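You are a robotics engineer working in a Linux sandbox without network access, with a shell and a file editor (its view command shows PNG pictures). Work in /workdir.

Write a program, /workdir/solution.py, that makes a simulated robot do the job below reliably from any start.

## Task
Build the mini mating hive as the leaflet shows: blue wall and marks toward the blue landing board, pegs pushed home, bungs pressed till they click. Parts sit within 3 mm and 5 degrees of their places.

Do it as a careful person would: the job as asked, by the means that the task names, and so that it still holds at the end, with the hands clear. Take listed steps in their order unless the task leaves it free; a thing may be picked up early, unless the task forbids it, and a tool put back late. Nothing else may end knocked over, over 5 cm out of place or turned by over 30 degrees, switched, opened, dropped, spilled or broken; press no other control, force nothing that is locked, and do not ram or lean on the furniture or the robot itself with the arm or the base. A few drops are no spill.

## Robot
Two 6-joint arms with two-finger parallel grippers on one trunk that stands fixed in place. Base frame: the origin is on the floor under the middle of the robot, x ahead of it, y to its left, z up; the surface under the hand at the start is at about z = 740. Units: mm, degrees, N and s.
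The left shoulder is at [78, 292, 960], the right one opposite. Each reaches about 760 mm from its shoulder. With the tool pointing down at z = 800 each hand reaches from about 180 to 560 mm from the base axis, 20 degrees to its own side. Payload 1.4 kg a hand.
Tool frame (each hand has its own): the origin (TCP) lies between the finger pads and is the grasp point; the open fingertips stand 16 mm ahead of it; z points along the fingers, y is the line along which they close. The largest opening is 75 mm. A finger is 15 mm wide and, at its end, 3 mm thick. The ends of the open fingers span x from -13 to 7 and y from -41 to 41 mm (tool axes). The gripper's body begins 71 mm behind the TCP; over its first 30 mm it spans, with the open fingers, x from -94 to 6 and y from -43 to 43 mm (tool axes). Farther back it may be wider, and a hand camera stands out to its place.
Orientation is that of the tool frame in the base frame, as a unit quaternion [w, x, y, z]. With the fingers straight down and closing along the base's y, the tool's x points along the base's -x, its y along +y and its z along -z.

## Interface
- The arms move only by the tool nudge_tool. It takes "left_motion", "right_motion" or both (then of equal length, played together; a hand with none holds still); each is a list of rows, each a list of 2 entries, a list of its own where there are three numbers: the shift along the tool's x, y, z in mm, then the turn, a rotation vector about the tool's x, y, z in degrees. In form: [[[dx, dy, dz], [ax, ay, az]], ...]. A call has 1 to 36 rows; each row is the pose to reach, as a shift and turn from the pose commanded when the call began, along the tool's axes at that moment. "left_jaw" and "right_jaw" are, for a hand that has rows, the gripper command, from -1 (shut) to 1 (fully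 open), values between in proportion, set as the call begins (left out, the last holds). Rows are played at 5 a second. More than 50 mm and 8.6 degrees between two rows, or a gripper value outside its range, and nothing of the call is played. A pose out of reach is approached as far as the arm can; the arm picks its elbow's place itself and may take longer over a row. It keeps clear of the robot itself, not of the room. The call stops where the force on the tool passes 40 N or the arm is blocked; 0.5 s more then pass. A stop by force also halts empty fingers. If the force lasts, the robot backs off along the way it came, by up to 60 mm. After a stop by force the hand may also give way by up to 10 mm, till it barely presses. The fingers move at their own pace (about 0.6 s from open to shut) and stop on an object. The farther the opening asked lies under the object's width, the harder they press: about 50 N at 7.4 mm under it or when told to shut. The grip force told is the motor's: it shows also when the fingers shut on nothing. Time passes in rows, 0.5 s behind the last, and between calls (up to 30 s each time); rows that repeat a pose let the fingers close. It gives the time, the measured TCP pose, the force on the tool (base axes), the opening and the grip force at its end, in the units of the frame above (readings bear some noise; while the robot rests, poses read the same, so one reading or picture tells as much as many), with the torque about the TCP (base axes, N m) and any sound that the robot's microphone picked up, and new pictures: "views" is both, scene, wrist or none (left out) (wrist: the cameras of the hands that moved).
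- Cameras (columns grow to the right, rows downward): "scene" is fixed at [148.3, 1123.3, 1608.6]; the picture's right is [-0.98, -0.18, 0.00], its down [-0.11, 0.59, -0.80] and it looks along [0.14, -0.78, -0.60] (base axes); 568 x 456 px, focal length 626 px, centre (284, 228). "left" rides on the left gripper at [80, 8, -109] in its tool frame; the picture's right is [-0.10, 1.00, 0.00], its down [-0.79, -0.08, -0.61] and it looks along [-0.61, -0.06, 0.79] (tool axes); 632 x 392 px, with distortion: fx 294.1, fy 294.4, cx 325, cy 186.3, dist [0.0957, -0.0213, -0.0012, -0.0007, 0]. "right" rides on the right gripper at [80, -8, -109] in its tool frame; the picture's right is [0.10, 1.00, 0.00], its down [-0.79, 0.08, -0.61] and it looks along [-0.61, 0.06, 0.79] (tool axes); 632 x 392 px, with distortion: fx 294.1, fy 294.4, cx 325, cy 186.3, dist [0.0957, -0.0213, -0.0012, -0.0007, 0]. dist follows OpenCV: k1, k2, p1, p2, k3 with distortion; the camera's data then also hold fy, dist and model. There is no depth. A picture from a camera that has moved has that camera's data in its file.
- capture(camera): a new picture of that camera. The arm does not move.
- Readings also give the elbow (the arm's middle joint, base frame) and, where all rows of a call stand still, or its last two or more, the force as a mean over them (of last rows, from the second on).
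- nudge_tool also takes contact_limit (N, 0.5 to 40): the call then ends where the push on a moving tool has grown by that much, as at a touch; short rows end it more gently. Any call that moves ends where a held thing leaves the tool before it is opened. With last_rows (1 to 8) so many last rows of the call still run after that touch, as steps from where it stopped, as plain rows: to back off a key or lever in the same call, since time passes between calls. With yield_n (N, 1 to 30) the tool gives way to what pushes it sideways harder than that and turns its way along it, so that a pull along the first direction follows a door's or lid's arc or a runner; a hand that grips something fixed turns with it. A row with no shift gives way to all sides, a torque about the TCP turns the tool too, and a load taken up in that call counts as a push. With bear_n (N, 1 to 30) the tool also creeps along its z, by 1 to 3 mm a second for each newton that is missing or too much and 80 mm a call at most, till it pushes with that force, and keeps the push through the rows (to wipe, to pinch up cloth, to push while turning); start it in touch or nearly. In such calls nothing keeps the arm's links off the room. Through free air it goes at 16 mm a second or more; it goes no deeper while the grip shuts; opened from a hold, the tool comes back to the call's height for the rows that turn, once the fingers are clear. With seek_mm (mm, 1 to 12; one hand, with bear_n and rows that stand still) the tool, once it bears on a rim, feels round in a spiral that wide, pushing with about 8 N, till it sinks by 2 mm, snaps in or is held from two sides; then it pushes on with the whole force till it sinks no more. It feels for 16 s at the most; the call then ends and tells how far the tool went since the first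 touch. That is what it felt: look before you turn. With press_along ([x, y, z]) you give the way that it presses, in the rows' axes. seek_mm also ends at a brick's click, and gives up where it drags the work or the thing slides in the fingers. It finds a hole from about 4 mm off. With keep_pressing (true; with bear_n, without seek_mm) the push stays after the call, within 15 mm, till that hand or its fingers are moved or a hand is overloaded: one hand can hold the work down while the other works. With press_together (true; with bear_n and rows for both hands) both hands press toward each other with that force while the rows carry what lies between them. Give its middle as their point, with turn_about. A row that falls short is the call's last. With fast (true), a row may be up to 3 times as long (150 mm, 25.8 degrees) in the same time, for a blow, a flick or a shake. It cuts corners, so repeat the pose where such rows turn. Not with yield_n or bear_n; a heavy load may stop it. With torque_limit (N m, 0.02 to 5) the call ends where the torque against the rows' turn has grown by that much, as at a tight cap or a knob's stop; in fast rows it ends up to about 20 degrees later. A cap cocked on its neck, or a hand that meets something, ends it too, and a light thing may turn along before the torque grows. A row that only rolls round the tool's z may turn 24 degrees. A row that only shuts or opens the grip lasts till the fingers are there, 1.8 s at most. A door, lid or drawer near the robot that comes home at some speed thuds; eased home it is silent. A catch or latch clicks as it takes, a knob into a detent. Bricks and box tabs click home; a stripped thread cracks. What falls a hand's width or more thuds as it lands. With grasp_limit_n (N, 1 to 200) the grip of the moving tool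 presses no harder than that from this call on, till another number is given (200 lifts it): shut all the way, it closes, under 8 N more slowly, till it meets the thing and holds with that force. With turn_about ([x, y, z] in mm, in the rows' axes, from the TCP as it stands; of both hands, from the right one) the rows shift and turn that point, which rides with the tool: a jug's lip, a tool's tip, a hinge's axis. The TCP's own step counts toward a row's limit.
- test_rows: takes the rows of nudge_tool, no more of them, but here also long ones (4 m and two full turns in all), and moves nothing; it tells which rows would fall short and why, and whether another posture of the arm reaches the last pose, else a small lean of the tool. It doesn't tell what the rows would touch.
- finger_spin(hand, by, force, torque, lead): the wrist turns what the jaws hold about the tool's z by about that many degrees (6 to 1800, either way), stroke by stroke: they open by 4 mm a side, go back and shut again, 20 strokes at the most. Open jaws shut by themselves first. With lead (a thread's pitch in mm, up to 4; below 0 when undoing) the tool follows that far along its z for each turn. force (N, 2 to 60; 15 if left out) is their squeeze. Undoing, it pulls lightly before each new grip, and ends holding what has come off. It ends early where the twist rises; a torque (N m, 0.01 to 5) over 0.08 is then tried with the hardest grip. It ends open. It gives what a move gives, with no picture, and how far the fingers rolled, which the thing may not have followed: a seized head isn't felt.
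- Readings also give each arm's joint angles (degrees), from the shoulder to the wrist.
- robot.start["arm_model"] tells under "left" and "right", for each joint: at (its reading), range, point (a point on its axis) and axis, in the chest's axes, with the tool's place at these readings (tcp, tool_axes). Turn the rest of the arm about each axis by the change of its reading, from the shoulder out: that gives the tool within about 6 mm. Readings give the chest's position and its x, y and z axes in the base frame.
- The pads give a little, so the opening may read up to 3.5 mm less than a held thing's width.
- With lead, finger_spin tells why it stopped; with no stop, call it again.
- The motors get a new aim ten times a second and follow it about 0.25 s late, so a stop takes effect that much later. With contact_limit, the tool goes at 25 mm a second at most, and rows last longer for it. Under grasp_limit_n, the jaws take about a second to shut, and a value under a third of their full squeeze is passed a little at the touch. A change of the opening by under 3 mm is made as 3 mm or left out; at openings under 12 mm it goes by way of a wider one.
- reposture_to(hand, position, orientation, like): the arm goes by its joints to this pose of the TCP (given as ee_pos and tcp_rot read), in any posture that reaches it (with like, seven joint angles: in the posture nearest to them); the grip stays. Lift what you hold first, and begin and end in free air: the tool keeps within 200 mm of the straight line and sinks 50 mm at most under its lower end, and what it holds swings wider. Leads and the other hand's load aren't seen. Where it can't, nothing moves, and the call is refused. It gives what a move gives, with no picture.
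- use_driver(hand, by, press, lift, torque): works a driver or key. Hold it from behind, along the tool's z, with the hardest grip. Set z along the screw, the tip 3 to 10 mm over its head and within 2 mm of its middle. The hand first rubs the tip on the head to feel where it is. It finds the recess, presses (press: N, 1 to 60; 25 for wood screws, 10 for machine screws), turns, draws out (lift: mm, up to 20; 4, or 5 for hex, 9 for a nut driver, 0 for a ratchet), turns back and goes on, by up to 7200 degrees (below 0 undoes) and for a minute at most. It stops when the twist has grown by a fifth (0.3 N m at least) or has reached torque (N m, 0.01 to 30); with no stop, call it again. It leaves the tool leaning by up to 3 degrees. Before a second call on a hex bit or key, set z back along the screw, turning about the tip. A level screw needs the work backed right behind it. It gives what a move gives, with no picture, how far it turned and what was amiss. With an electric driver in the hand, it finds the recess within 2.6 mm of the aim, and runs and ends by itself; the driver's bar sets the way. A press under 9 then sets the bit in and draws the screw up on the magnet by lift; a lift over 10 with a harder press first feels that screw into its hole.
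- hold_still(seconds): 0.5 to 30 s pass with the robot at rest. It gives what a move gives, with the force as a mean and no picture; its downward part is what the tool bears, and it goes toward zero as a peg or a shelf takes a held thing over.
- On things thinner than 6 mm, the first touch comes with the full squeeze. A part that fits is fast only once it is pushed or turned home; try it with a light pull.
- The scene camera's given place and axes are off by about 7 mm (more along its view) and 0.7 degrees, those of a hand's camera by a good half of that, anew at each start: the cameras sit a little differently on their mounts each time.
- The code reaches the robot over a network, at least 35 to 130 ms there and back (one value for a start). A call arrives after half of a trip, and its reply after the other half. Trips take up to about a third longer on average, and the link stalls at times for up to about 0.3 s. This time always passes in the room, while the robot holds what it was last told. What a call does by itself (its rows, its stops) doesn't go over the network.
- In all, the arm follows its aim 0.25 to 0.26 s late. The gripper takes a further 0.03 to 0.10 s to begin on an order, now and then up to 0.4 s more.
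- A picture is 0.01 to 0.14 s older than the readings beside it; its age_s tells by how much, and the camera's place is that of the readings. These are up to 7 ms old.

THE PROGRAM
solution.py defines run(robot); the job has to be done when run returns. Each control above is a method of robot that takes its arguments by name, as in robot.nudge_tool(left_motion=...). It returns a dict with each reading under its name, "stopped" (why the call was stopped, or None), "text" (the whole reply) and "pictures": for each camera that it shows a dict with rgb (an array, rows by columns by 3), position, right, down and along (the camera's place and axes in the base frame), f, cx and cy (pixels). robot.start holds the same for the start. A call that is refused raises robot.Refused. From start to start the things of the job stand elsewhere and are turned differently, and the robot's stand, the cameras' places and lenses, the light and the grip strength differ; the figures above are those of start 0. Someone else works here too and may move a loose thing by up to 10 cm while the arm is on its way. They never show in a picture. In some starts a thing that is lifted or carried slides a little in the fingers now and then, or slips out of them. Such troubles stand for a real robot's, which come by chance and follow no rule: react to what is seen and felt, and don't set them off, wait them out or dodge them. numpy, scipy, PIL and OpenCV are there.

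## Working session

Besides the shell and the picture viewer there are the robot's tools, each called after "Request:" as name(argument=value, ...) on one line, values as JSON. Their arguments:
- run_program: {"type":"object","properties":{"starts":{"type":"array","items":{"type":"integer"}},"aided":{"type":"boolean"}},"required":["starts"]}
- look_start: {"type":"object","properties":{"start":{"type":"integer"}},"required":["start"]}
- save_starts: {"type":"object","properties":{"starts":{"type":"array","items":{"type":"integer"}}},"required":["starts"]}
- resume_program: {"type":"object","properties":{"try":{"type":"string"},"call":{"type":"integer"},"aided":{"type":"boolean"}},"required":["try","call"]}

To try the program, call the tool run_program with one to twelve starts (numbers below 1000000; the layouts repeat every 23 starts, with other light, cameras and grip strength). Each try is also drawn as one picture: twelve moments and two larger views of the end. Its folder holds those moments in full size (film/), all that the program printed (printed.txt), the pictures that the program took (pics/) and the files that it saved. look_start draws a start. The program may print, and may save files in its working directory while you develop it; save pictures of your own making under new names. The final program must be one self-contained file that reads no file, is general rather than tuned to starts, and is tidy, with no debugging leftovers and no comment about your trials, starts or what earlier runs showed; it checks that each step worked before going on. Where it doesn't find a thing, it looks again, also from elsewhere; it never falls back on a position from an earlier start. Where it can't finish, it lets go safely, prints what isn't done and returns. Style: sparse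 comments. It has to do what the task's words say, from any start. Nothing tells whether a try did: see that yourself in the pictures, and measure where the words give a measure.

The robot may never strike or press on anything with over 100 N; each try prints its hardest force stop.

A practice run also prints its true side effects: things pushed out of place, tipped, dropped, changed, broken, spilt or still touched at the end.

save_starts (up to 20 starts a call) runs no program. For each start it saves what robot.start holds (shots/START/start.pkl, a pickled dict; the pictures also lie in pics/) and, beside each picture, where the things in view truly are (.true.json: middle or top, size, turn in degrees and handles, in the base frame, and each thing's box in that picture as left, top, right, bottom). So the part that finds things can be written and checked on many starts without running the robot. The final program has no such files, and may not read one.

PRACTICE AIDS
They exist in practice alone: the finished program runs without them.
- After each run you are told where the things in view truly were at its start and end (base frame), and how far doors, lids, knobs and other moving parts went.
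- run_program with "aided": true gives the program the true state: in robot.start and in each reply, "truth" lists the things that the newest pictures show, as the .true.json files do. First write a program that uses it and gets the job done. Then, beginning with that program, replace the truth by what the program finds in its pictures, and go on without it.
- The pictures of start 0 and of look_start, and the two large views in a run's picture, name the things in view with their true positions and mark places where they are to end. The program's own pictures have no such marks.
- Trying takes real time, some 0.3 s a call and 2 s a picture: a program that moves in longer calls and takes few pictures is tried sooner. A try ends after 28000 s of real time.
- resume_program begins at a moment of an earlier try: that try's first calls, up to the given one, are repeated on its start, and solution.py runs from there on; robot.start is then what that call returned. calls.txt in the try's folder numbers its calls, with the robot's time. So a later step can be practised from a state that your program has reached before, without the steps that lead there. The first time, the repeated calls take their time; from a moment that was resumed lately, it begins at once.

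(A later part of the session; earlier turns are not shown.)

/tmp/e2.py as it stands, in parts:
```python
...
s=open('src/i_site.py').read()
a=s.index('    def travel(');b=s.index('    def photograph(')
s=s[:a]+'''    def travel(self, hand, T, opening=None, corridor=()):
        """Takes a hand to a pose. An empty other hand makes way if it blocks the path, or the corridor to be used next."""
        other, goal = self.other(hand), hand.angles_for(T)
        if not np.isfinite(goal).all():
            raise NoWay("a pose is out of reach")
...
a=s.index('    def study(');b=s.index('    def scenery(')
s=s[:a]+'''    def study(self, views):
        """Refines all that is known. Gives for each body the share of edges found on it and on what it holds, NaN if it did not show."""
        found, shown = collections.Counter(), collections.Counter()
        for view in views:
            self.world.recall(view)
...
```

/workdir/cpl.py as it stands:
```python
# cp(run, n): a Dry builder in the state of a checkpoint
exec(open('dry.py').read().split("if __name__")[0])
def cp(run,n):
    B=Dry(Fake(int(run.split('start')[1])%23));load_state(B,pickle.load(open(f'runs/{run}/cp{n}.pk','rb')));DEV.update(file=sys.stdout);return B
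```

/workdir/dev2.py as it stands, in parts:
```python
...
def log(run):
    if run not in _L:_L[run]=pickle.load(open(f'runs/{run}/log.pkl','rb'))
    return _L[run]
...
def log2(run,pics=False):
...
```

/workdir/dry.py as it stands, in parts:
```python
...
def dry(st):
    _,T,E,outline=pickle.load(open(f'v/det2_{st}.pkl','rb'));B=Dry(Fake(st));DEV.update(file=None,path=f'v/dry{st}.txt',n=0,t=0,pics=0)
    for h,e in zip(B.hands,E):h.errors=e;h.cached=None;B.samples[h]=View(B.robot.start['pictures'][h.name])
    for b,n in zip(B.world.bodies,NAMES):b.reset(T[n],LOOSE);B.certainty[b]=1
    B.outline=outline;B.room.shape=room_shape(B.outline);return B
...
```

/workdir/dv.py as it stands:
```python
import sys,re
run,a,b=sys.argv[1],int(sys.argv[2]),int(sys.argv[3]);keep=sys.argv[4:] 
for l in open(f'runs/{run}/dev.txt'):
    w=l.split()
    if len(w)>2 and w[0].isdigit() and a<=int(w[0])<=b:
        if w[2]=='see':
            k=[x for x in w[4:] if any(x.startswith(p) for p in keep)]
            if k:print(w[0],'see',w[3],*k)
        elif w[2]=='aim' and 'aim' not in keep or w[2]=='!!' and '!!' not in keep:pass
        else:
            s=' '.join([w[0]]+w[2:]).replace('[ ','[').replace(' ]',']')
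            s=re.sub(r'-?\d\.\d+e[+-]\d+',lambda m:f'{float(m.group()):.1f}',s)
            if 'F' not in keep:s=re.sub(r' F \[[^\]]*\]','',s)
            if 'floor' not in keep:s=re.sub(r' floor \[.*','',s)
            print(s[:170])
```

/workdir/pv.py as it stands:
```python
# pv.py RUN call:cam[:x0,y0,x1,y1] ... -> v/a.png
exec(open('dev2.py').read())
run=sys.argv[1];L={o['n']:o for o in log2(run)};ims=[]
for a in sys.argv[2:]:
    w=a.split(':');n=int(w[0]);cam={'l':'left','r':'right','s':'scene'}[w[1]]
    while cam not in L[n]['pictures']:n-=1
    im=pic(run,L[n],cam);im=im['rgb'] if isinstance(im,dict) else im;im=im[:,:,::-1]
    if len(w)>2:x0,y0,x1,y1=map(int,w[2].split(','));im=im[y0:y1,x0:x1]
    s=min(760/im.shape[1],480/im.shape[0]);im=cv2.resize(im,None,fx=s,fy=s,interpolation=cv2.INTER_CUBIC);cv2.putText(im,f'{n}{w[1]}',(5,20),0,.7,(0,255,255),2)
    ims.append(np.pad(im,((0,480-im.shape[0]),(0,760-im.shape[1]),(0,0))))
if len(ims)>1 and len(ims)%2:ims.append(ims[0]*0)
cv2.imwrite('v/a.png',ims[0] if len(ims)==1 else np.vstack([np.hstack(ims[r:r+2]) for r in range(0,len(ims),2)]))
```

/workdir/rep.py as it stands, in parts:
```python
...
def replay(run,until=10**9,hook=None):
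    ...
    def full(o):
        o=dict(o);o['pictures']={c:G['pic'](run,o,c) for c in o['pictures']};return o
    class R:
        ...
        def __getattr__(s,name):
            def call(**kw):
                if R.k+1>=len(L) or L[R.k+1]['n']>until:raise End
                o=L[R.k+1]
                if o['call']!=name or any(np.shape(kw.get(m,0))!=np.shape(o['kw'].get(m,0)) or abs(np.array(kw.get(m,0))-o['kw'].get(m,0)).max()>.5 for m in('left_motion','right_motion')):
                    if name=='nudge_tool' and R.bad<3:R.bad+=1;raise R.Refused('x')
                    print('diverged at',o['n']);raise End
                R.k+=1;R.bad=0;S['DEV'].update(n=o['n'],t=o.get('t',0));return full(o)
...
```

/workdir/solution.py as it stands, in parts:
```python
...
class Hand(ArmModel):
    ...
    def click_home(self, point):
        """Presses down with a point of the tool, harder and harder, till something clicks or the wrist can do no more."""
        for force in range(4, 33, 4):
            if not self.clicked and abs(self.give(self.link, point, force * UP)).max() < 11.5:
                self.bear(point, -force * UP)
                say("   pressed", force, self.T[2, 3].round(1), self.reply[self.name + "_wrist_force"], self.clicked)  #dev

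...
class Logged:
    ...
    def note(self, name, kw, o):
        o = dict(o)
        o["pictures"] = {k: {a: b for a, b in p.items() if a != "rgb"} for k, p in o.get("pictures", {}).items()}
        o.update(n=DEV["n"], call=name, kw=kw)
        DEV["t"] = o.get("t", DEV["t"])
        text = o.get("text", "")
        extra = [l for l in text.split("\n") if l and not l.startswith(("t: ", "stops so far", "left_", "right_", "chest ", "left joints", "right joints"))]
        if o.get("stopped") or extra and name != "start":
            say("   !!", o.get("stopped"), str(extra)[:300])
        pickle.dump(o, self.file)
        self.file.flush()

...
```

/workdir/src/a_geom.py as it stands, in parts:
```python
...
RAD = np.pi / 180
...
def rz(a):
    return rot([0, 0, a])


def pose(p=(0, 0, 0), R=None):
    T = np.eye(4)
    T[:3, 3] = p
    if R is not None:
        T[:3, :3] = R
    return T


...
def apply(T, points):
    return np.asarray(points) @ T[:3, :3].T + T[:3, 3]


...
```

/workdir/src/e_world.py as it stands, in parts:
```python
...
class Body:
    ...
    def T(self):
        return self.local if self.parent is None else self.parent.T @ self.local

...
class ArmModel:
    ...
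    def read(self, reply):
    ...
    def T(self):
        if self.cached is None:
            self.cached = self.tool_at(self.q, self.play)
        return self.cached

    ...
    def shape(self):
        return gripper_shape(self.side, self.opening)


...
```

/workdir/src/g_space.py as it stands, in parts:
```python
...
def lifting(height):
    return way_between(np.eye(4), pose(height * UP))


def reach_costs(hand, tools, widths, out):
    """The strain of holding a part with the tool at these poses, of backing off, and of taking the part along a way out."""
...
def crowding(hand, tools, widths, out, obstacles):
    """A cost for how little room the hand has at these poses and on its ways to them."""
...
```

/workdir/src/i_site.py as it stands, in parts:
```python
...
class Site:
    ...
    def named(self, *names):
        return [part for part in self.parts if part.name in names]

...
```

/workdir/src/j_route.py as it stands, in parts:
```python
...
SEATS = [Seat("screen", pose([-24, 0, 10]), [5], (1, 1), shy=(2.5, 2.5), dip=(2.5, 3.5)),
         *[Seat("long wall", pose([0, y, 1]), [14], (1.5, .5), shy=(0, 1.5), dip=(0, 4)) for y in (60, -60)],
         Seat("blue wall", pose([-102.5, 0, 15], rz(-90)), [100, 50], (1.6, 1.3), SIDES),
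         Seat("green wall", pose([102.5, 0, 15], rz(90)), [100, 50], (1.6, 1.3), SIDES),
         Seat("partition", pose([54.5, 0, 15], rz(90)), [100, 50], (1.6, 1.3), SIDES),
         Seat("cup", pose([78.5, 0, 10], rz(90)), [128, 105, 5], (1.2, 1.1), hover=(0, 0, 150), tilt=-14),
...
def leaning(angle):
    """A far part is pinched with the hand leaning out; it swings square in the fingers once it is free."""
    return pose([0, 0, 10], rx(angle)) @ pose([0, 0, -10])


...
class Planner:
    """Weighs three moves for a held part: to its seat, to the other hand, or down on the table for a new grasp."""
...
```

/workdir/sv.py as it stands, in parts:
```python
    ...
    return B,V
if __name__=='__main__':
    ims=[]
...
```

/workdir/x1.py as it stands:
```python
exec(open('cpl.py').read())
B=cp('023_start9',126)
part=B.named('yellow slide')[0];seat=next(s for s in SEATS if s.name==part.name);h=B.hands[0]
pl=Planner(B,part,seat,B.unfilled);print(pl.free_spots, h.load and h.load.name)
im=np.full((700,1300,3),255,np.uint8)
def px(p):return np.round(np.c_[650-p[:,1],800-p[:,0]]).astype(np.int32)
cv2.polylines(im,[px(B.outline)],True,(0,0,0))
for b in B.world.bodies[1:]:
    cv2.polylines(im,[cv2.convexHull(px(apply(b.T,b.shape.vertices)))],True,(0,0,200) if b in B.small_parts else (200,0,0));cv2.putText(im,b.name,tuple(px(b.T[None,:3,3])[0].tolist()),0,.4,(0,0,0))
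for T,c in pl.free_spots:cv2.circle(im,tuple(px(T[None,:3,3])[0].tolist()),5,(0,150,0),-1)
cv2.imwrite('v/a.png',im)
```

```bash
cd /workdir; ls runs/023_start9/*.pk; sed -i "s/cp('023_start9',126)/cp('023_start9',134)/" x1.py; ls runs/023_start9/cp134.pk || sed -i "s/,134)/,$(ls runs/023_start9/ | grep -o 'cp1[0-9]*' | head -1 | cut -c3-))/" x1.py; python3 x1.py
```

```text
runs/023_start9/cp136.pk
runs/023_start9/cp42.pk
runs/023_start9/log.pk
[] yellow slidels: cannot access 'runs/023_start9/cp134.pk': No such file or directory
```

View /workdir/v/a.png

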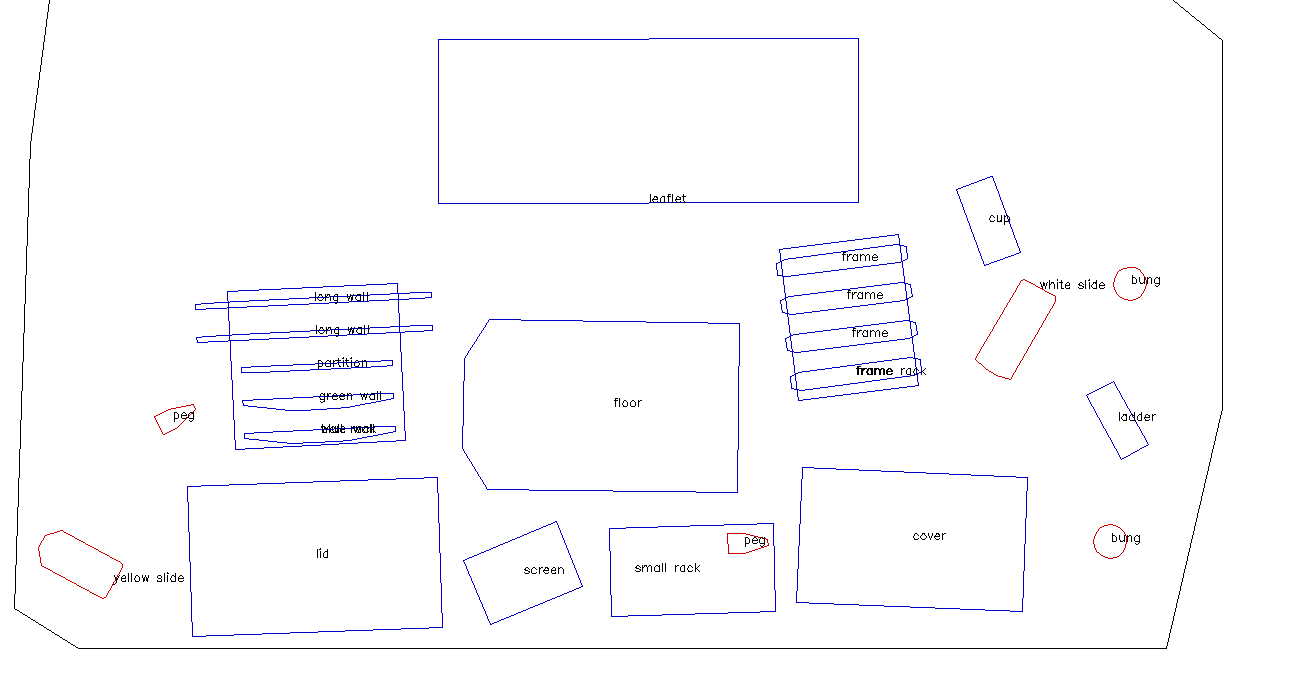

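```bash
cd /workdir; cat > mp.py <<'E'
# mp.py layouts : top maps from the saved surveys
exec(open('cpl.py').read())
def mapof(B,title=''):
    im=np.full((620,1150,3),255,np.uint8)
    def px(p):return np.round(np.c_[575-p[:,1]*.9,720-p[:,0]*.9]).astype(np.int32)
    cv2.polylines(im,[px(B.outline)],True,(0,0,0))
    for b in B.world.bodies[1:]:
        small=b in B.small_parts
        if small:
            for e in b.shape.edges:cv2.polylines(im,[px(apply(b.T,b.shape.vertices[e[:2]]))],False,(0,0,200))
        else:cv2.polylines(im,[cv2.convexHull(px(apply(b.T,b.shape.vertices)))],True,(200,0,0))
        z=apply(b.T,b.shape.vertices)[:,2]-740
        cv2.putText(im,b.name[:6]+(f' {z.min():.0f}-{z.max():.0f}' if small else ''),tuple((px(b.T[None,:3,3])[0]+small*15).tolist()),0,.5,(0,0,0))
    for s in(1,-1):
        for r in (500,600):cv2.circle(im,tuple(px(np.array([[60,300*s]]))[0].tolist()),int(r*.9),(200,200,200))
    cv2.putText(im,title,(10,30),0,1,(0,0,0),2);return cv2.resize(im,None,fx=.75,fy=.75,interpolation=cv2.INTER_AREA)
if __name__=='__main__':
    ims=[mapof(dry(int(s)),s) for s in sys.argv[1:]];ims+=[ims[0]*0]*(len(ims)%2)
    cv2.imwrite('v/a.png',np.vstack([np.hstack(ims[k:k+2]) for k in range(0,len(ims),2)]))
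E
rm -f v/a.png; python3 mp.py 15 16 17 19 3 2
```

```text
(no output)
```

View /workdir/v/a.png

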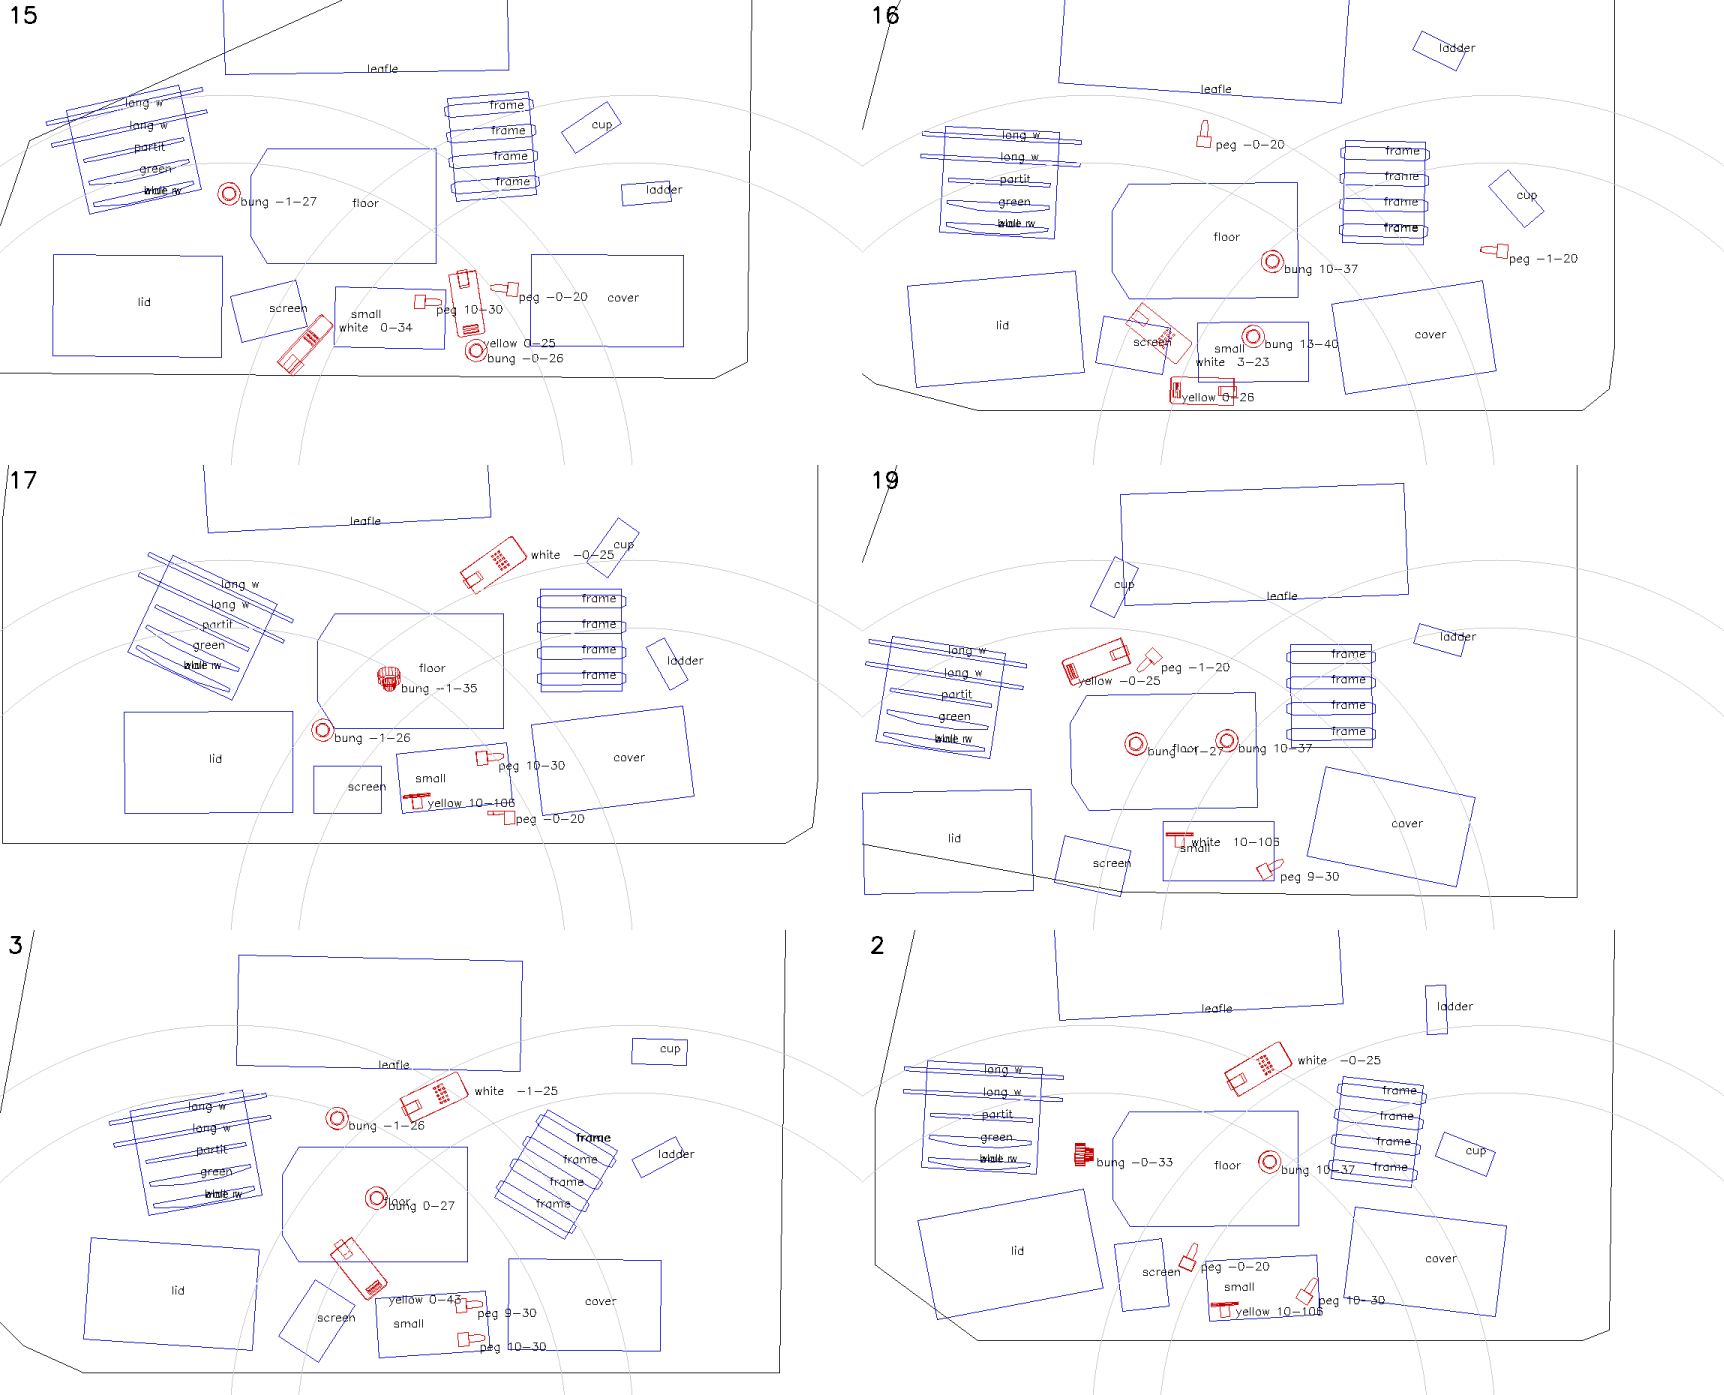

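```bash
cd /workdir; cat > x1.py <<'E'
exec(open('cpl.py').read())
for st,name in ((16,'yellow slide'),(17,'white slide'),(15,'white slide')):
    B=dry(st);part=B.named(name)[0];seat=next(s for s in SEATS if s.name==part.name);print(st,apply(part.T,[[-20,1.5,96],[20,1.5,96],[20,1.5,0],[-20,1.5,0]]).round(),'rack',apply(B.small_rack.T,[[-24,-44,10],[140,-44,10],[-24,44,10]]).round(),sep='\n')
    pl=Planner(B,part,seat,B.unfilled);print(len(pl.poses))
    for kind in ('lean','yaw'):
      for a in (0,10,-10,20,-20,30,-30,40,-40):
        out=[]
        for h in B.hands:
            G=part.T@pl.poses
            if kind=='lean':tools=G@leaning(a)
            else:
                piv=G@pose([0,0,10]);tools=G.copy();tools[:,:3,:3]=rz(a)@G[:,:3,:3];tools[:,:3,3]=piv[:,:3,3]-10*tools[:,:3,2]
            w=pl.widths/np.cos(a*RAD)+16*abs(np.tan(a*RAD));o=lifting(25);c=reach_costs(h,tools,w,o);k=np.flatnonzero(np.isfinite(c));c2=crowding(h,tools[k],w[k],o,pl.obstacles)
            out+=[len(k),int(np.isfinite(c2).sum()),round(float((c[k]+c2+pl.costs[k]).min(initial=99)),1)]
        print(kind,a,out)
E
python3 x1.py
```

```text
16
[[200.  89. 765.]
 [240.  89. 766.]
 [243. 182. 744.]
 [203. 183. 743.]]
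rack
[[235. 141. 750.]
 [236. -23. 750.]
 [323. 142. 750.]]
2735
lean 0 [147, 0, 99.0, 73, 0, 99.0]
lean 10 [87, 0, 99.0, 63, 0, 99.0]
lean -10 [95, 0, 99.0, 60, 0, 99.0]
lean 20 [47, 0, 99.0, 54, 0, 99.0]
lean -20 [49, 0, 99.0, 47, 0, 99.0]
lean 30 [21, 0, 99.0, 29, 0, 99.0]
lean -30 [18, 0, 99.0, 25, 0, 99.0]
lean 40 [22, 0, 99.0, 24, 0, 99.0]
lean -40 [23, 0, 99.0, 26, 0, 99.0]
yaw 0 [147, 0, 99.0, 73, 0, 99.0]
yaw 10 [118, 0, 99.0, 74, 0, 99.0]
yaw -10 [169, 2, 5.3, 73, 0, 99.0]
yaw 20 [95, 0, 99.0, 76, 0, 99.0]
yaw -20 [185, 1, 6.2, 73, 0, 99.0]
yaw 30 [93, 0, 99.0, 91, 0, 99.0]
yaw -30 [201, 0, 99.0, 73, 0, 99.0]
yaw 40 [92, 0, 99.0, 145, 0, 99.0]
yaw -40 [197, 0, 99.0, 73, 0, 99.0]
17
[[ 641.  -43.  765.]
 [ 609.  -66.  764.]
 [ 663. -142.  743.]
 [ 696. -119.  743.]]
rack
[[ 285.   44.  750.]
 [ 301. -119.  750.]
 [ 372.   53.  750.]]
2735
lean 0 [0, 0, 99.0, 0, 0, 99.0]
lean 10 [7, 0, 99.0, 0, 0, 99.0]
lean -10 [12, 0, 99.0, 0, 0, 99.0]
lean 20 [17, 0, 99.0, 22, 14, 1.9]
lean -20 [11, 7, 1.3, 19, 10, 2.8]
lean 30 [16, 4, 2.4, 6, 1, 5.5]
lean -30 [4, 3, 1.3, 11, 0, 99.0]
lean 40 [10, 9, 1.7, 9, 0, 99.0]
lean -40 [0, 0, 99.0, 8, 0, 99.0]
yaw 0 [0, 0, 99.0, 0, 0, 99.0]
yaw 10 [2, 1, 5.9, 0, 0, 99.0]
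yaw -10 [0, 0, 99.0, 0, 0, 99.0]
yaw 20 [3, 2, 3.2, 2, 0, 99.0]
yaw -20 [0, 0, 99.0, 0, 0, 99.0]
yaw 30 [3, 0, 99.0, 18, 0, 99.0]
yaw -30 [0, 0, 99.0, 0, 0, 99.0]
yaw 40 [1, 0, 99.0, 18, 0, 99.0]
yaw -40 [0, 0, 99.0, 0, 0, 99.0]
15
[[265. 229. 742.]
 [248. 211. 774.]
 [319. 146. 774.]
 [335. 164. 742.]]
rack
[[287. 145. 750.]
 [283. -19. 750.]
 [375. 143. 750.]]
2735
lean 0 [164, 0, 99.0, 342, 11, 0.8]
lean 10 [175, 0, 99.0, 304, 0, 99.0]
lean -10 [151, 0, 99.0, 330, 24, 0.8]
lean 20 [191, 2, 2.9, 302, 2, 2.8]
lean -20 [132, 0, 99.0, 306, 48, 0.6]
lean 30 [209, 31, 0.5, 214, 28, 0.5]
lean -30 [44, 0, 99.0, 205, 67, 0.5]
lean 40 [254, 75, 0.4, 11, 0, 99.0]
lean -40 [59, 9, 2.7, 0, 0, 99.0]
yaw 0 [164, 0, 99.0, 342, 11, 0.8]
yaw 10 [171, 0, 99.0, 377, 16, 0.9]
yaw -10 [173, 0, 99.0, 296, 6, 1.3]
yaw 20 [180, 0, 99.0, 382, 14, 0.8]
yaw -20 [155, 0, 99.0, 228, 0, 99.0]
yaw 30 [165, 0, 99.0, 342, 12, 1.0]
yaw -30 [146, 0, 99.0, 152, 0, 99.0]
yaw 40 [156, 0, 99.0, 303, 12, 1.1]
yaw -40 [134, 0, 99.0, 139, 0, 99.0]
```

```bash
cd /workdir; python3 dv.py 023_start3 314 408 cup | grep -v "in hand" | cut -c1-110 | head -75; python3 dv.py 023_start10 290 345 cup | grep -v "in hand" | cut -c1-110 | head -50
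```

```text
316 see lr cup:69/327
316 line 153.5 [-1.8 1. 143.1] [14.6 0.9 0.]
318 see lr cup:74/254
318 line 152.4 [0.3 -0.2 142.2] [14.4 0.5 -0.]
319 ENTER cup 128 try 0 ok 120.8 [1.1 0.3 111.] [14.1 -0.3 -0.1]
321 see lr cup:80/229
321 line 130.2 [-1.4 0.6 120.3] [14.2 0.2 0.1]
323 see lr cup:80/233
323 line 129.7 [-1.4 1.4 119.6] [14.4 0.4 -0.]
324 ENTER cup 105 try 0 ok 99.7 [0.3 1.3 89.6] [14.4 -0. -0.2]
326 see lr cup:84/135
326 line 10.1 [-0.7 0.3 10.] [-0. 0.2 0.2]
328 see lr cup:88/129
328 line 9.8 [-2.7 2.4 9.3] [0.4 0.6 0.2]
330 see lr cup:80/136
330 line 8.9 [0.1 2. 8.7] [0.3 0.1 -0.2]
332 ENTER cup 5 try 0 no 4.4 [-1.6 -0.1 4.3] [-0.1 0.2 0.1]
335 see lr cup:86/132
335 line 9.8 [-0. -0.8 9.6] [0.3 0. -0.]
337 see lr cup:86/126
337 line 8.9 [-2.7 -2.5 8.6] [0.1 0.7 0.2]
339 see lr cup:79/136
339 line 8.8 [-0.7 -0.9 8.5] [0.4 0.3 -0.1]
340 land 4.8 [0.8 -1.9 4.8] [-0. -0. -0.1]
341 sweep [0. 1.] 0.6 4.7 [1.3 -1.4 4.6] [0.1 -0.1 -0.2]
342 sweep [0. 1.] 1.1 4.9 [2.6 0.9 4.4] [0.5 -0.4 -0.4]
343 sweep [0. 1.] 1.1 5.1 [3. 1.8 4.5] [0.7 -0.5 -0.4]
344 sweep [0. 1.] 1.6 5.0 [3.3 2.1 4.3] [0.7 -0.6 -0.4]
345 ENTER cup 5 try 1 no 4.6 [1.1 1.3 4.3] [0.4 -0. -0.3]
348 see lr cup:76/127
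348 line 8.9 [1. -0.6 8.6] [-0.2 0.6 -0.1]
351 see lr cup:74/130
351 line 9.8 [1.2 2.7 9.4] [0.5 0.3 0.2]
354 see lr cup:79/136
354 line 9.7 [1.3 2.3 9.3] [0.4 0.2 0.]
355 land 4.6 [2.8 0.7 4.6] [-0. -0.2 0.]
356 sweep [-1. -0.] 0.6 4.5 [-0.2 -1.3 4.] [-0.4 0.4 0.2]
357 sweep [-1. -0.] 0.6 4.5 [-0.7 -1.2 4.1] [-0.4 0.5 0.2]
358 sweep [-1. -0.] 1.1 4.7 [-1.7 -1.6 4.1] [-0.5 0.7 0.3]
359 sweep [-1. -0.] 1.6 4.6 [-2.1 -1.7 3.9] [-0.5 0.7 0.3]
360 ENTER cup 5 try 2 no 4.2 [-1.3 -0.7 3.9] [-0.4 0.3 -0.6]
363 see lr cup:76/128
363 line 8.3 [-0.1 1.2 8.] [0.2 0.4 0.]
364 ENTER cup 5 try 3 no 3.9 [0.7 0.4 3.8] [0.1 -0.1 -0.2]
367 see lr cup:90/134
367 line 8.5 [0.9 1.2 8.3] [-0. -0.5 -0.]
369 see lr cup:89/132
369 line 10.2 [-1.2 4.3 9.6] [0.9 0. 0.2]
370 land 4.8 [0.3 2.2 4.5] [0.4 -0.3 0.2]
371 sweep [-0. -1.] 0.6 4.4 [0.2 -1.5 4.1] [-0.3 -0.3 0.4]
372 sweep [-0. -1.] 0.6 4.3 [0.5 -2.1 3.9] [-0.4 -0.3 0.3]
373 ENTER cup 5 try 4 no 4.0 [-0.7 -0.3 3.9] [-0.2 -0.1 -0.4]
376 see lr cup:90/132
376 line 8.5 [-1. -1.6 8.2] [-0.2 -0.2 -0.]
378 see lr cup:85/134
378 line 8.1 [-3.4 0.5 7.8] [0.2 0.5 0.]
379 land 4.9 [-2.6 -0.9 4.7] [-0.1 0.3 0.]
380 sweep [1. 0.] 0.6 4.3 [2.4 -1.5 4.] [-0.2 -0.7 -0.2]
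381 ENTER cup 5 try 5 no 4.4 [-0.8 -0.1 4.1] [-0.2 0.5 -0.2]
382 TROUBLE Trouble('the cup does not go in')
384 move cup right seat 3.2
385 q right [48. 2. 103. 37. 80. -41.]
387 see lr cup:72/387
389 see lr cup:69/258
389 line 151.6 [0.6 0.2 141.8] [14.1 -0. 0.1]
390 ENTER cup 128 try 0 ok 122.6 [-2.1 0.5 112.7] [14.1 0.3 -0.1]
392 see lr cup:74/240
392 line 128.0 [1.4 1.2 118.4] [13.8 -0.1 -0.3]
397 see lr cup:76/242
397 line 128.5 [0.2 0.1 118.4] [14.4 0.2 0.]
398 ENTER cup 105 try 0 ok 97.6 [-1.6 -1.2 87.9] [13.8 0.4 0.1]
400 see lr cup:85/130
400 line 9.8 [-0.6 0.3 9.8] [0. 0.1 0.1]
403 see lr cup:79/127
403 line 8.7 [-1.5 1.8 8.2] [0.4 0.4 0.1]
290 see lr cup:80/286
290 line 129.9 [-0.3 1.7 119.5] [14.8 0.2 -0.1]
291 ENTER cup 105 try 0 ok 99.1 [-1.1 -0.2 89.4] [14. -0. 0.1]
293 see lr cup:94/204
293 line 10.5 [-0.3 0.5 10.2] [0.2 0.4 0.1]
295 see lr cup:90/205
295 line 10.5 [-1.1 1.7 10.] [0.4 0.6 0.1]
296 ENTER cup 5 try 0 no 4.5 [0.6 0.6 4.4] [0.1 -0.1 -0.5]
299 see lr cup:90/199
299 line 8.2 [0.7 -3.6 7.9] [-0.4 -0.1 -0.1]
301 see lr cup:91/199
301 line 9.6 [-1.3 -0.9 9.1] [0.4 0.5 0.]
302 land 4.9 [-0.2 -2.4 4.8] [-0.1 0.1 0.]
303 sweep [0. 1.] 0.6 4.6 [0.2 -1.7 4.6] [-0. 0. -0.]
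304 sweep [0. 1.] 1.1 4.9 [0.4 -0.9 4.8] [0.1 -0. -0.1]
305 sweep [0. 1.] 1.6 5.3 [-0.4 12.4 3.7] [2.3 -0.2 -0.3]
306 ENTER cup 5 try 1 no 4.6 [-1.8 9.7 3.4] [1.5 0.4 0.2]
309 see lr cup:93/205
309 line 9.7 [1.1 0.8 9.5] [-0.1 0.4 0.]
310 land 5.2 [1.6 -1.4 4.7] [-0.7 0.2 0.1]
311 sweep [-1. -0.] 0.6 5.3 [1. -1.6 4.6] [-0.8 0.3 0.1]
312 sweep [-1. -0.] 1.1 5.2 [-2.9 -1.4 4.3] [-0.9 1. 0.1]
313 ENTER cup 5 try 2 no 5.2 [-3.2 0.9 4.9] [-0.1 0.5 -0.2]
316 see lr cup:92/198
316 line 9.4 [0.1 2.3 9.2] [0.3 0. 0.1]
319 see lr cup:92/204
319 line 9.2 [-1.1 2.3 8.8] [0.3 0.3 -0.4]
320 ENTER cup 5 try 3 no 4.7 [-0.4 1.1 4.6] [0.1 -0.2 -0.2]
323 see lr cup:91/204
323 line 8.8 [-0.2 1.9 8.8] [-0. 0.1 0.]
325 see lr cup:90/206
325 line 9.0 [-0.5 4.4 8.5] [0.6 0.2 -0.]
326 land 4.6 [0.4 3. 4.5] [0.1 -0.1 -0.]
327 sweep [-0. -1.] 0.6 4.4 [1. 0.6 4.1] [-0.3 -0.2 0.1]
328 sweep [-0. -1.] 0.6 4.5 [1.7 -2.3 3.9] [-0.8 -0.3 0.1]
329 ENTER cup 5 try 4 no 5.0 [0.5 0.9 4.7] [0.5 0.1 -0.3]
332 see lr cup:92/206
332 line 9.7 [-1.3 0.3 9.6] [-0.1 -0.1 0.1]
335 see lr cup:94/200
335 line 8.5 [-2.5 1.3 8.3] [0.2 0.2 0.1]
336 land 2.8 [-1.2 -0.5 2.4] [-0.4 -0.2 0.1]
337 sweep [1. 0.] 0.6 0.7 [0.4 -0.8 0.1] [-0.5 -0.6 0.2]
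338 ENTER cup 5 try 5 ok -0.0 [-0.5 0.7 -0.2] [0.1 0.3 0.4]
342 see lr cup:87/158
342 deviation [1. 0.3] [0.7 -0.3 -0.3 -0.3 0.3 -179.9] 0.0
342 DONE cup
342 CHECKPOINT 7 cpu 136 rss 290
342 find ladder
```

```bash
cd /workdir; grep -n "seek_mm" -r src old 2>/dev/null | cut -c1-260; grep -l "seek_mm" runs/*/solution.py; cat > x2.py <<'E'
exec(open('dev2.py').read())
import glob
for f in glob.glob('runs/01[3-9]*/log.pk'):
    L=log2(f.split('/')[1])
    for a,o in zip(L,L[1:]):
        if 'seek_mm' in o['kw']:
            h='left' if 'left_motion' in o['kw'] else 'right'
            print(f,o['n'],{k:v for k,v in o['kw'].items() if 'motion' not in k},len(o['kw'][h+'_motion']),round(o['t']-a['t'],1),np.round(np.subtract(o[h+'_ee_pos'],a[h+'_ee_pos']),1),o[h+'_wrist_force'],o['stopped'],[l for l in o['text'].split('\n') if not l.startswith(('t: ','left_','right_','chest','stops so','left joints','right joints'))])
E
python3 x2.py
```

```text
src/t12.py:27:            hand.nudge([np.zeros(6)] * 2, bear_n=8, seek_mm=4, press_along=(hand.T[:3, :3].T @ -UP).tolist())
old/src_ctx8/t12.py:27:            hand.nudge([np.zeros(6)] * 2, bear_n=8, seek_mm=4, press_along=(hand.T[:3, :3].T @ -UP).tolist())
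old/src_ctx7/t12.py:27:            hand.nudge([np.zeros(6)] * 2, bear_n=8, seek_mm=4, press_along=(hand.T[:3, :3].T @ -UP).tolist())
runs/013_start0/solution.py
runs/014_start0/solution.py
runs/014_start14/solution.py
runs/014_start4/solution.py
runs/015_start0/solution.py
runs/015_start14/solution.py
runs/015_start4/solution.py
runs/016_start10/solution.py
runs/016_start3/solution.py
runs/016_start5/solution.py
runs/017_start10/solution.py
runs/017_start3/solution.py
runs/017_start5/solution.py
runs/018_start3/solution.py
runs/020_start0/solution.py
runs/021_start14/solution.py
```

```bash
cd /workdir; sed -n 1,47p src/t12.py; sed -i "s/01\[3-9\]/02[01]/" x2.py; python3 x2.py | cut -c1-420
```

```text
def trial_put(self, hand, base, seat, stop=0.):
    part, way, corners = hand.load, seat.way, hand.load.shape.vertices
    axes = np.array([np.cross([0, 1, 0], way), [0, 1, 0], way]); depths = apply(seat.pose, corners) @ way; gate = seat.gates[0]
    front = corners[depths < depths.min() + (4.5 if part.name != "screen" else 1)]; foot = (front.min(0) + front.max(0)) / 2 * [1, 1, 0]
    def goal(height=0., aside=(0, 0), lean=np.zeros(3)):
        P = pose(apply(seat.pose, foot))
        return base.T @ pose(np.r_[aside, height] @ axes) @ P @ pose(R=rot(lean)) @ inv(P) @ seat.pose
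    tool = lambda *w: goal(*w) @ inv(part.local)
    def where():
        return np.r_[(apply(part.T, foot) - apply(goal(), foot)) @ base.T[:3, :3], rotvec(base.T[:3, :3].T @ part.T[:3, :3] @ seat.pose[:3, :3].T)].round(1)
    out = way_out(part.shape, goal(), base.T[:3, :3] @ way, self.obstacles(part)); hover = pose(out) @ goal()
    self.travel(hand, hover @ inv(part.local)); part.loosen(SLIP * 2, hand.T); base.loosen(LYING * 2)
    eyes = self.post_watcher(hand, part, np.array([goal(gate + 3), hover, goal(gate / 2), goal(stop)]))
    self.check_load(hand, *eyes); say("TR q", hand.link.round())
    snug = np.array([1, 1] if part.name == "screen" else [0, 1]); R = np.random.default_rng(3)
    for k in range(12):
        mode = ("lean", "flat", "seek")[k % 3]; err = R.normal(size=2) * .6; t0 = DEV["t"]
        point = apply(part.local, foot); ss = [np.r_[snug * sg, 0] for sg in ((1, 1), (1, -1), (-1, 1), (-1, -1))]
        s = max(ss, key=lambda s: hand.motion(hand.link, point)[0, 2] @ hand.swing(point, base.T[:3, :3] @ s))
        aside = err - (1.5 * s[:2] if mode != "seek" else 0); lean = np.cross(UP, s / np.array([1.4, 1, 1])) * (2.5 if mode == "lean" else 0)
        hand.glide(tool(gate + STANDOFF + 2, aside, lean), free=k == 0); base.loosen(LYING); self.check_load(hand, *eyes); f0 = base.T[:3, 3]
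        step = hand.aim(apply(part.local, front), apply(goal(gate, aside, lean), front), axes @ base.T[:3, :3].T, np.r_[np.maximum(seat.slack, .9), 2], hand.angles_for(tool(gate, aside, lean)))
        say("TR", k, mode, "err", err.round(1), "s", s[:2], "at", where())
        hand.drive(hand.link + np.outer([.4, .8, 1], step * 1.2)); say("TR    landed", where())
        if mode == "seek":
            hand.nudge([np.zeros(6)] * 2, bear_n=8, seek_mm=4, press_along=(hand.T[:3, :3].T @ -UP).tolist())
            say("TR    sought", where(), hand.reply["text"][:hand.reply["text"].index("t: ")][:300], hand.reply["stopped"], round(DEV["t"] - t0))
            up = hand.T[:3, :3].T @ UP
            hand.nudge([np.r_[up * d, 0, 0, 0] for d in (8, 16, 24, 32, 40, 46)]); hand.lose_track(); hand.regain_track()
        else:
            push = np.eye(6)[1] * hand.give(hand.link, point, -2 * UP)[1]
            for amount in (7, 10):
                hand.lean_on(push, hand.swing(point, base.T[:3, :3] @ unit(s)), np.linspace(0, amount, 7)); say("TR    swept", where())
                if where()[2] < gate - 1.5: break
            if where()[2] < gate - 1:
                hand.glide(tool(max(gate - 9, -2)), free=False); say("TR    lowered", where(), round(DEV["t"] - t0))
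            hand.glide(pose(UP * (gate + 8 - where()[2])) @ hand.T, free=False)
        base.loosen(LYING * 2); self.check_load(hand, *eyes); say("TR    floor moved", (base.T[:3, 3] - f0).round(1))
    Builder.put0(self, hand, base, seat, stop)
Builder.put0, Builder.put = Builder.put, trial_put
def run(robot):
    B = Builder(Logged(robot))
    try:
        resume(B); B.fill(B.unfilled[0]); checkpoint(B)
    except Exception as e:
        say(traceback.format_exc()); print(repr(e))
runs/021_start14/log.pk 137 {'bear_n': 8, 'seek_mm': 4, 'press_along': [0.49889955389090684, -0.005151413128290525, 0.8666445050135815]} 2 18.3 [-1.3  5.3 -4. ] [-0.9, -4.2, 9.5] None ['the right tool went since the first touch: [1.1, -0.4, -1.3]']
runs/021_start14/log.pk 164 {'bear_n': 8, 'seek_mm': 4, 'press_along': [0.5578291355438368, -0.0018330402443645952, 0.8299537911847129]} 2 18.2 [ 2.9 -0.7 -5.6] [-6.4, -2.9, 8.7] None ['the right tool went since the first touch: [0.1, -2.9, -2.1]']
runs/021_start14/log.pk 195 {'bear_n': 8, 'seek_mm': 4, 'press_along': [0.6002802294356363, 0.0008655891960719947, 0.7997892828139443]} 2 18.1 [-0.7 10.  -4. ] [-4.2, -5.5, 9.4] None ['the right tool went since the first touch: [-0.7, 3.8, -0.7]']
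runs/021_start14/log.pk 222 {'bear_n': 8, 'seek_mm': 4, 'press_along': [0.6496930094704597, -0.012714643458053017, 0.7600903441611083]} 2 18.4 [ 1.9  4.7 -4.7] [-3.8, -7.8, 11.2] None ['the right tool went since the first touch: [1.7, -1.2, -0.5]']
runs/020_start0/log.pk 131 {'bear_n': 8, 'seek_mm': 4, 'press_along': [0.002620913326268916, -0.0021236762495467406, 0.9999943103900759]} 2 18.4 [  0.2   1.7 -17.4] [-1.9, -2.0, 10.0] None ['the left tool went since the first touch: [0.4, 0.0, 0.0]']
runs/020_start0/log.pk 155 {'bear_n': 8, 'seek_mm': 4, 'press_along': [-0.009767061214574893, -0.00445251496804782, 0.9999423881532827]} 2 18.3 [  0.5   1.3 -15.8] [0.7, -2.7, 11.9] None ['the left tool went since the first touch: [0.5, 0.2, 0.0]']
runs/020_start0/log.pk 179 {'bear_n': 8, 'seek_mm': 4, 'press_along': [-0.020185061767482002, 0.0014641230637929404, 0.9997951888387425]} 2 18.6 [  0.7   2.1 -14.7] [-2.7, -0.1, 10.3] None ['the left tool went since the first touch: [0.2, 0.2, 0.0]']
runs/020_start0/log.pk 203 {'bear_n': 8, 'seek_mm': 4, 'press_along': [-0.03290195277060267, -0.0006421769833182291, 0.9994583778790405]} 2 18.3 [  0.4   1.7 -15.5] [-1.0, -1.7, 10.7] None ['the left tool went since the first touch: [0.3, 0.2, 0.0]']
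```

```bash
cd /workdir; for s in 0 1 3 4 5 6 7 8 10; do echo "-- $s"; python3 dv.py 023_start$s 0 999 | awk '/pick cup/{p=1} /DONE cup/{p=0} p' | grep -E "pick|ENTER cup 5|deviation|^[0-9]+ q |lowered" | cut -c1-100; python3 dv.py 023_start$s 0 999 | awk '/pick cup/{p=1} /DONE cup/{p=0} p' | grep "in hand" | sed -n '1p;$p'; done
```

```text
-- 0
241 pick cup right seat 1.9 lean 0 w 2.6000000000000014 [40. 8. 104. -127. -127. -0.]
251 q right [55. 23. 74. 70. 100. -34.]
266 ENTER cup 5 try 0 ok -0.4 [0.2 -0.7 -0.5] [-0.1 -0.1 -0.]
270 deviation [1.1 0.3] [-0.6 -0.4 -0.6 0.2 0.5 -179.9] 0.0
249 in hand [-8.4 -38.7 104.1 127.3 126.9 -0.5]
265 in hand [-7.9 -38.4 104.2 127.6 126.8 -1.]
-- 1
264 pick cup right pass 8.1 lean 0 w 39.0 [-47. 0. 27. 0. 150. -0.]
284 q left [44. 22. 78. 70. 94. -49.]
297 ENTER cup 5 try 0 ok -0.0 [0.4 0.3 -0.1] [-0.1 0. -0.]
301 deviation [0.3 0.4] [-0.1 0.1 -0.0 0.6 0.2 180.0] 0.0
272 in hand [-28.4 -0.6 53.5 0.4 -146.0 -0.1]
296 in hand [-8.8 38.6 105.9 -127.3 126.8 0.6]
-- 3
299 pick cup right seat 4.9 lean 0 w 2.6000000000000014 [-40. -3. 100. -110. 110. 30.]
309 q right [48. 3. 102. 37. 80. -40.]
332 ENTER cup 5 try 0 no 4.4 [-1.6 -0.1 4.3] [-0.1 0.2 0.1]
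345 ENTER cup 5 try 1 no 4.6 [1.1 1.3 4.3] [0.4 -0. -0.3]
360 ENTER cup 5 try 2 no 4.2 [-1.3 -0.7 3.9] [-0.4 0.3 -0.6]
364 ENTER cup 5 try 3 no 3.9 [0.7 0.4 3.8] [0.1 -0.1 -0.2]
373 ENTER cup 5 try 4 no 4.0 [-0.7 -0.3 3.9] [-0.2 -0.1 -0.4]
381 ENTER cup 5 try 5 no 4.4 [-0.8 -0.1 4.1] [-0.2 0.5 -0.2]
385 q right [48. 2. 103. 37. 80. -41.]
404 ENTER cup 5 try 0 ok -0.5 [0. 0.2 -0.5] [0. 0.1 0.1]
408 deviation [0.6 0.2] [0.3 -0.1 -0.4 0.1 0.1 0.2] 0.0
307 in hand [47.5 -38.7 88.3 110.1 -110.7 -28.8]
403 in hand [48.6 -38.9 88. 110.1 -109.9 -29.8]
-- 4
299 pick cup right seat 2.0 lean 0 w 2.6000000000000014 [40. 8. 104. -127. -127. -0.]
309 q right [42. 29. 68. 73. 97. -46.]
326 ENTER cup 5 try 0 ok 0.1 [-0.2 0.2 0.1] [0. 0.2 -0.]
330 deviation [0.3 0.4] [-0.0 -0.3 0.2 0.1 0.0 179.6] 0.0
307 in hand [-7.1 -39.2 104.7 127.6 126.8 -0.4]
325 in hand [-7.1 -38.9 104.8 127.6 126.8 -0.5]
-- 5
228 pick cup right seat 6.4 lean 8 w 2.6000000000000014 [40. 6. 104. 119. 119. -16.]
239 q right [36. 17. 83. 59. 86. -58.]
260 ENTER cup 5 try 0 no 3.8 [-2. -0.6 3.7] [-0. 0.3 0.]
270 ENTER cup 5 try 1 no 5.9 [-0.3 7. 5.] [1.1 0.1 -0.1]
281 ENTER cup 5 try 2 ok 0.3 [-2.2 0. 0.2] [0.2 0. 0.1]
285 deviation [0.7 0.3] [0.1 0.3 -0.4 -0.2 -0.4 -180.0] 0.0
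237 in hand [22.9 -39. 103. -119.4 -119.1 16.2]
276 in hand [25.3 -38.2 102.3 -118.8 -118.3 18.2]
-- 6
251 pick cup right seat 6.4 lean -8 w 2.6000000000000014 [-40. 6. 104. 119. 119. -16.]
263 q right [40. 39. 45. 72. 88. -53.]
278 ENTER cup 5 try 0 no 5.6 [-1.3 1.1 5.] [0.7 0.4 -0.]
291 ENTER cup 5 try 1 ok 0.3 [-0.3 2.6 0.2] [0.2 0.1 0.]
295 deviation [1. 0.3] [0.5 0.3 -0.7 -0.2 -0.3 -179.9] 0.0
261 in hand [21.2 38.9 99.5 -118.8 -119.3 15.3]
285 in hand [21.4 39. 99.1 -118.7 -119.4 15.5]
-- 7
311 pick cup right seat 10.2 lean 26 w 2.6000000000000014 [40. 6. 104. 119. 119. -16.]
322 q right [31. 28. 68. 65. 80. -66.]
342 ENTER cup 5 try 0 no 4.5 [0.8 -0.3 4.4] [-0. -0.2 -0.]
352 ENTER cup 5 try 1 no 4.7 [-1.1 6.1 3.8] [1.1 0.3 -0.]
366 ENTER cup 5 try 2 no 5.0 [2.8 -0.5 4.8] [0.2 -0.3 -0.1]
375 ENTER cup 5 try 3 no 4.4 [-1.1 2. 3.8] [0.8 0.3 0.1]
385 ENTER cup 5 try 4 ok 0.6 [-0.3 0.7 0.4] [0.2 0. -0.1]
389 deviation [0.7 0.3] [-0.2 -0.3 -0.5 -0.1 -0.4 179.8] 0.0
320 in hand [24.7 -38.5 105. -119.1 -118.7 17.6]
381 in hand [24.6 -39. 104.5 -119.1 -118.3 17.]
-- 8
453 pick cup right pass 8.8 lean 0 w 39.0 [-40. 0. 37. 0. 135. -0.]
477 q left [41. 37. 54. 69. 87. -55.]
509 ENTER cup 5 try 0 ok 0.2 [0.2 -0.2 0.1] [0.1 -0. 0.1]
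513 deviation [0.6 0.2] [-0.2 0.2 -0.5 0.2 0.3 180.] 0.0
461 in hand [-1.2 -0.5 55.7 0. -135.4 -0.4]
506 in hand [16.9 38.8 104.2 119.4 -119.1 -16.4]
-- 10
268 pick cup right seat 2.7 lean 0 w 2.6000000000000014 [40. 6. 104. 119. 119. -16.]
279 q right [39. 13. 89. 59. 86. -53.]
296 ENTER cup 5 try 0 no 4.5 [0.6 0.6 4.4] [0.1 -0.1 -0.5]
306 ENTER cup 5 try 1 no 4.6 [-1.8 9.7 3.4] [1.5 0.4 0.2]
313 ENTER cup 5 try 2 no 5.2 [-3.2 0.9 4.9] [-0.1 0.5 -0.2]
320 ENTER cup 5 try 3 no 4.7 [-0.4 1.1 4.6] [0.1 -0.2 -0.2]
329 ENTER cup 5 try 4 no 5.0 [0.5 0.9 4.7] [0.5 0.1 -0.3]
338 ENTER cup 5 try 5 ok -0.0 [-0.5 0.7 -0.2] [0.1 0.3 0.4]
342 deviation [1. 0.3] [0.7 -0.3 -0.3 -0.3 0.3 -179.9] 0.0
277 in hand [20.1 -39. 100.6 -119.8 -119.2 15.8]
335 in hand [19.5 -39. 100.9 -120. -119.3 15.5]
```

```bash
cd /workdir; rm -f v/a.png; python3 pv.py 023_start3 328:l 328:r 335:l:150,60,480,280 335:r:150,60,480,280
```

```text
(no output)
```

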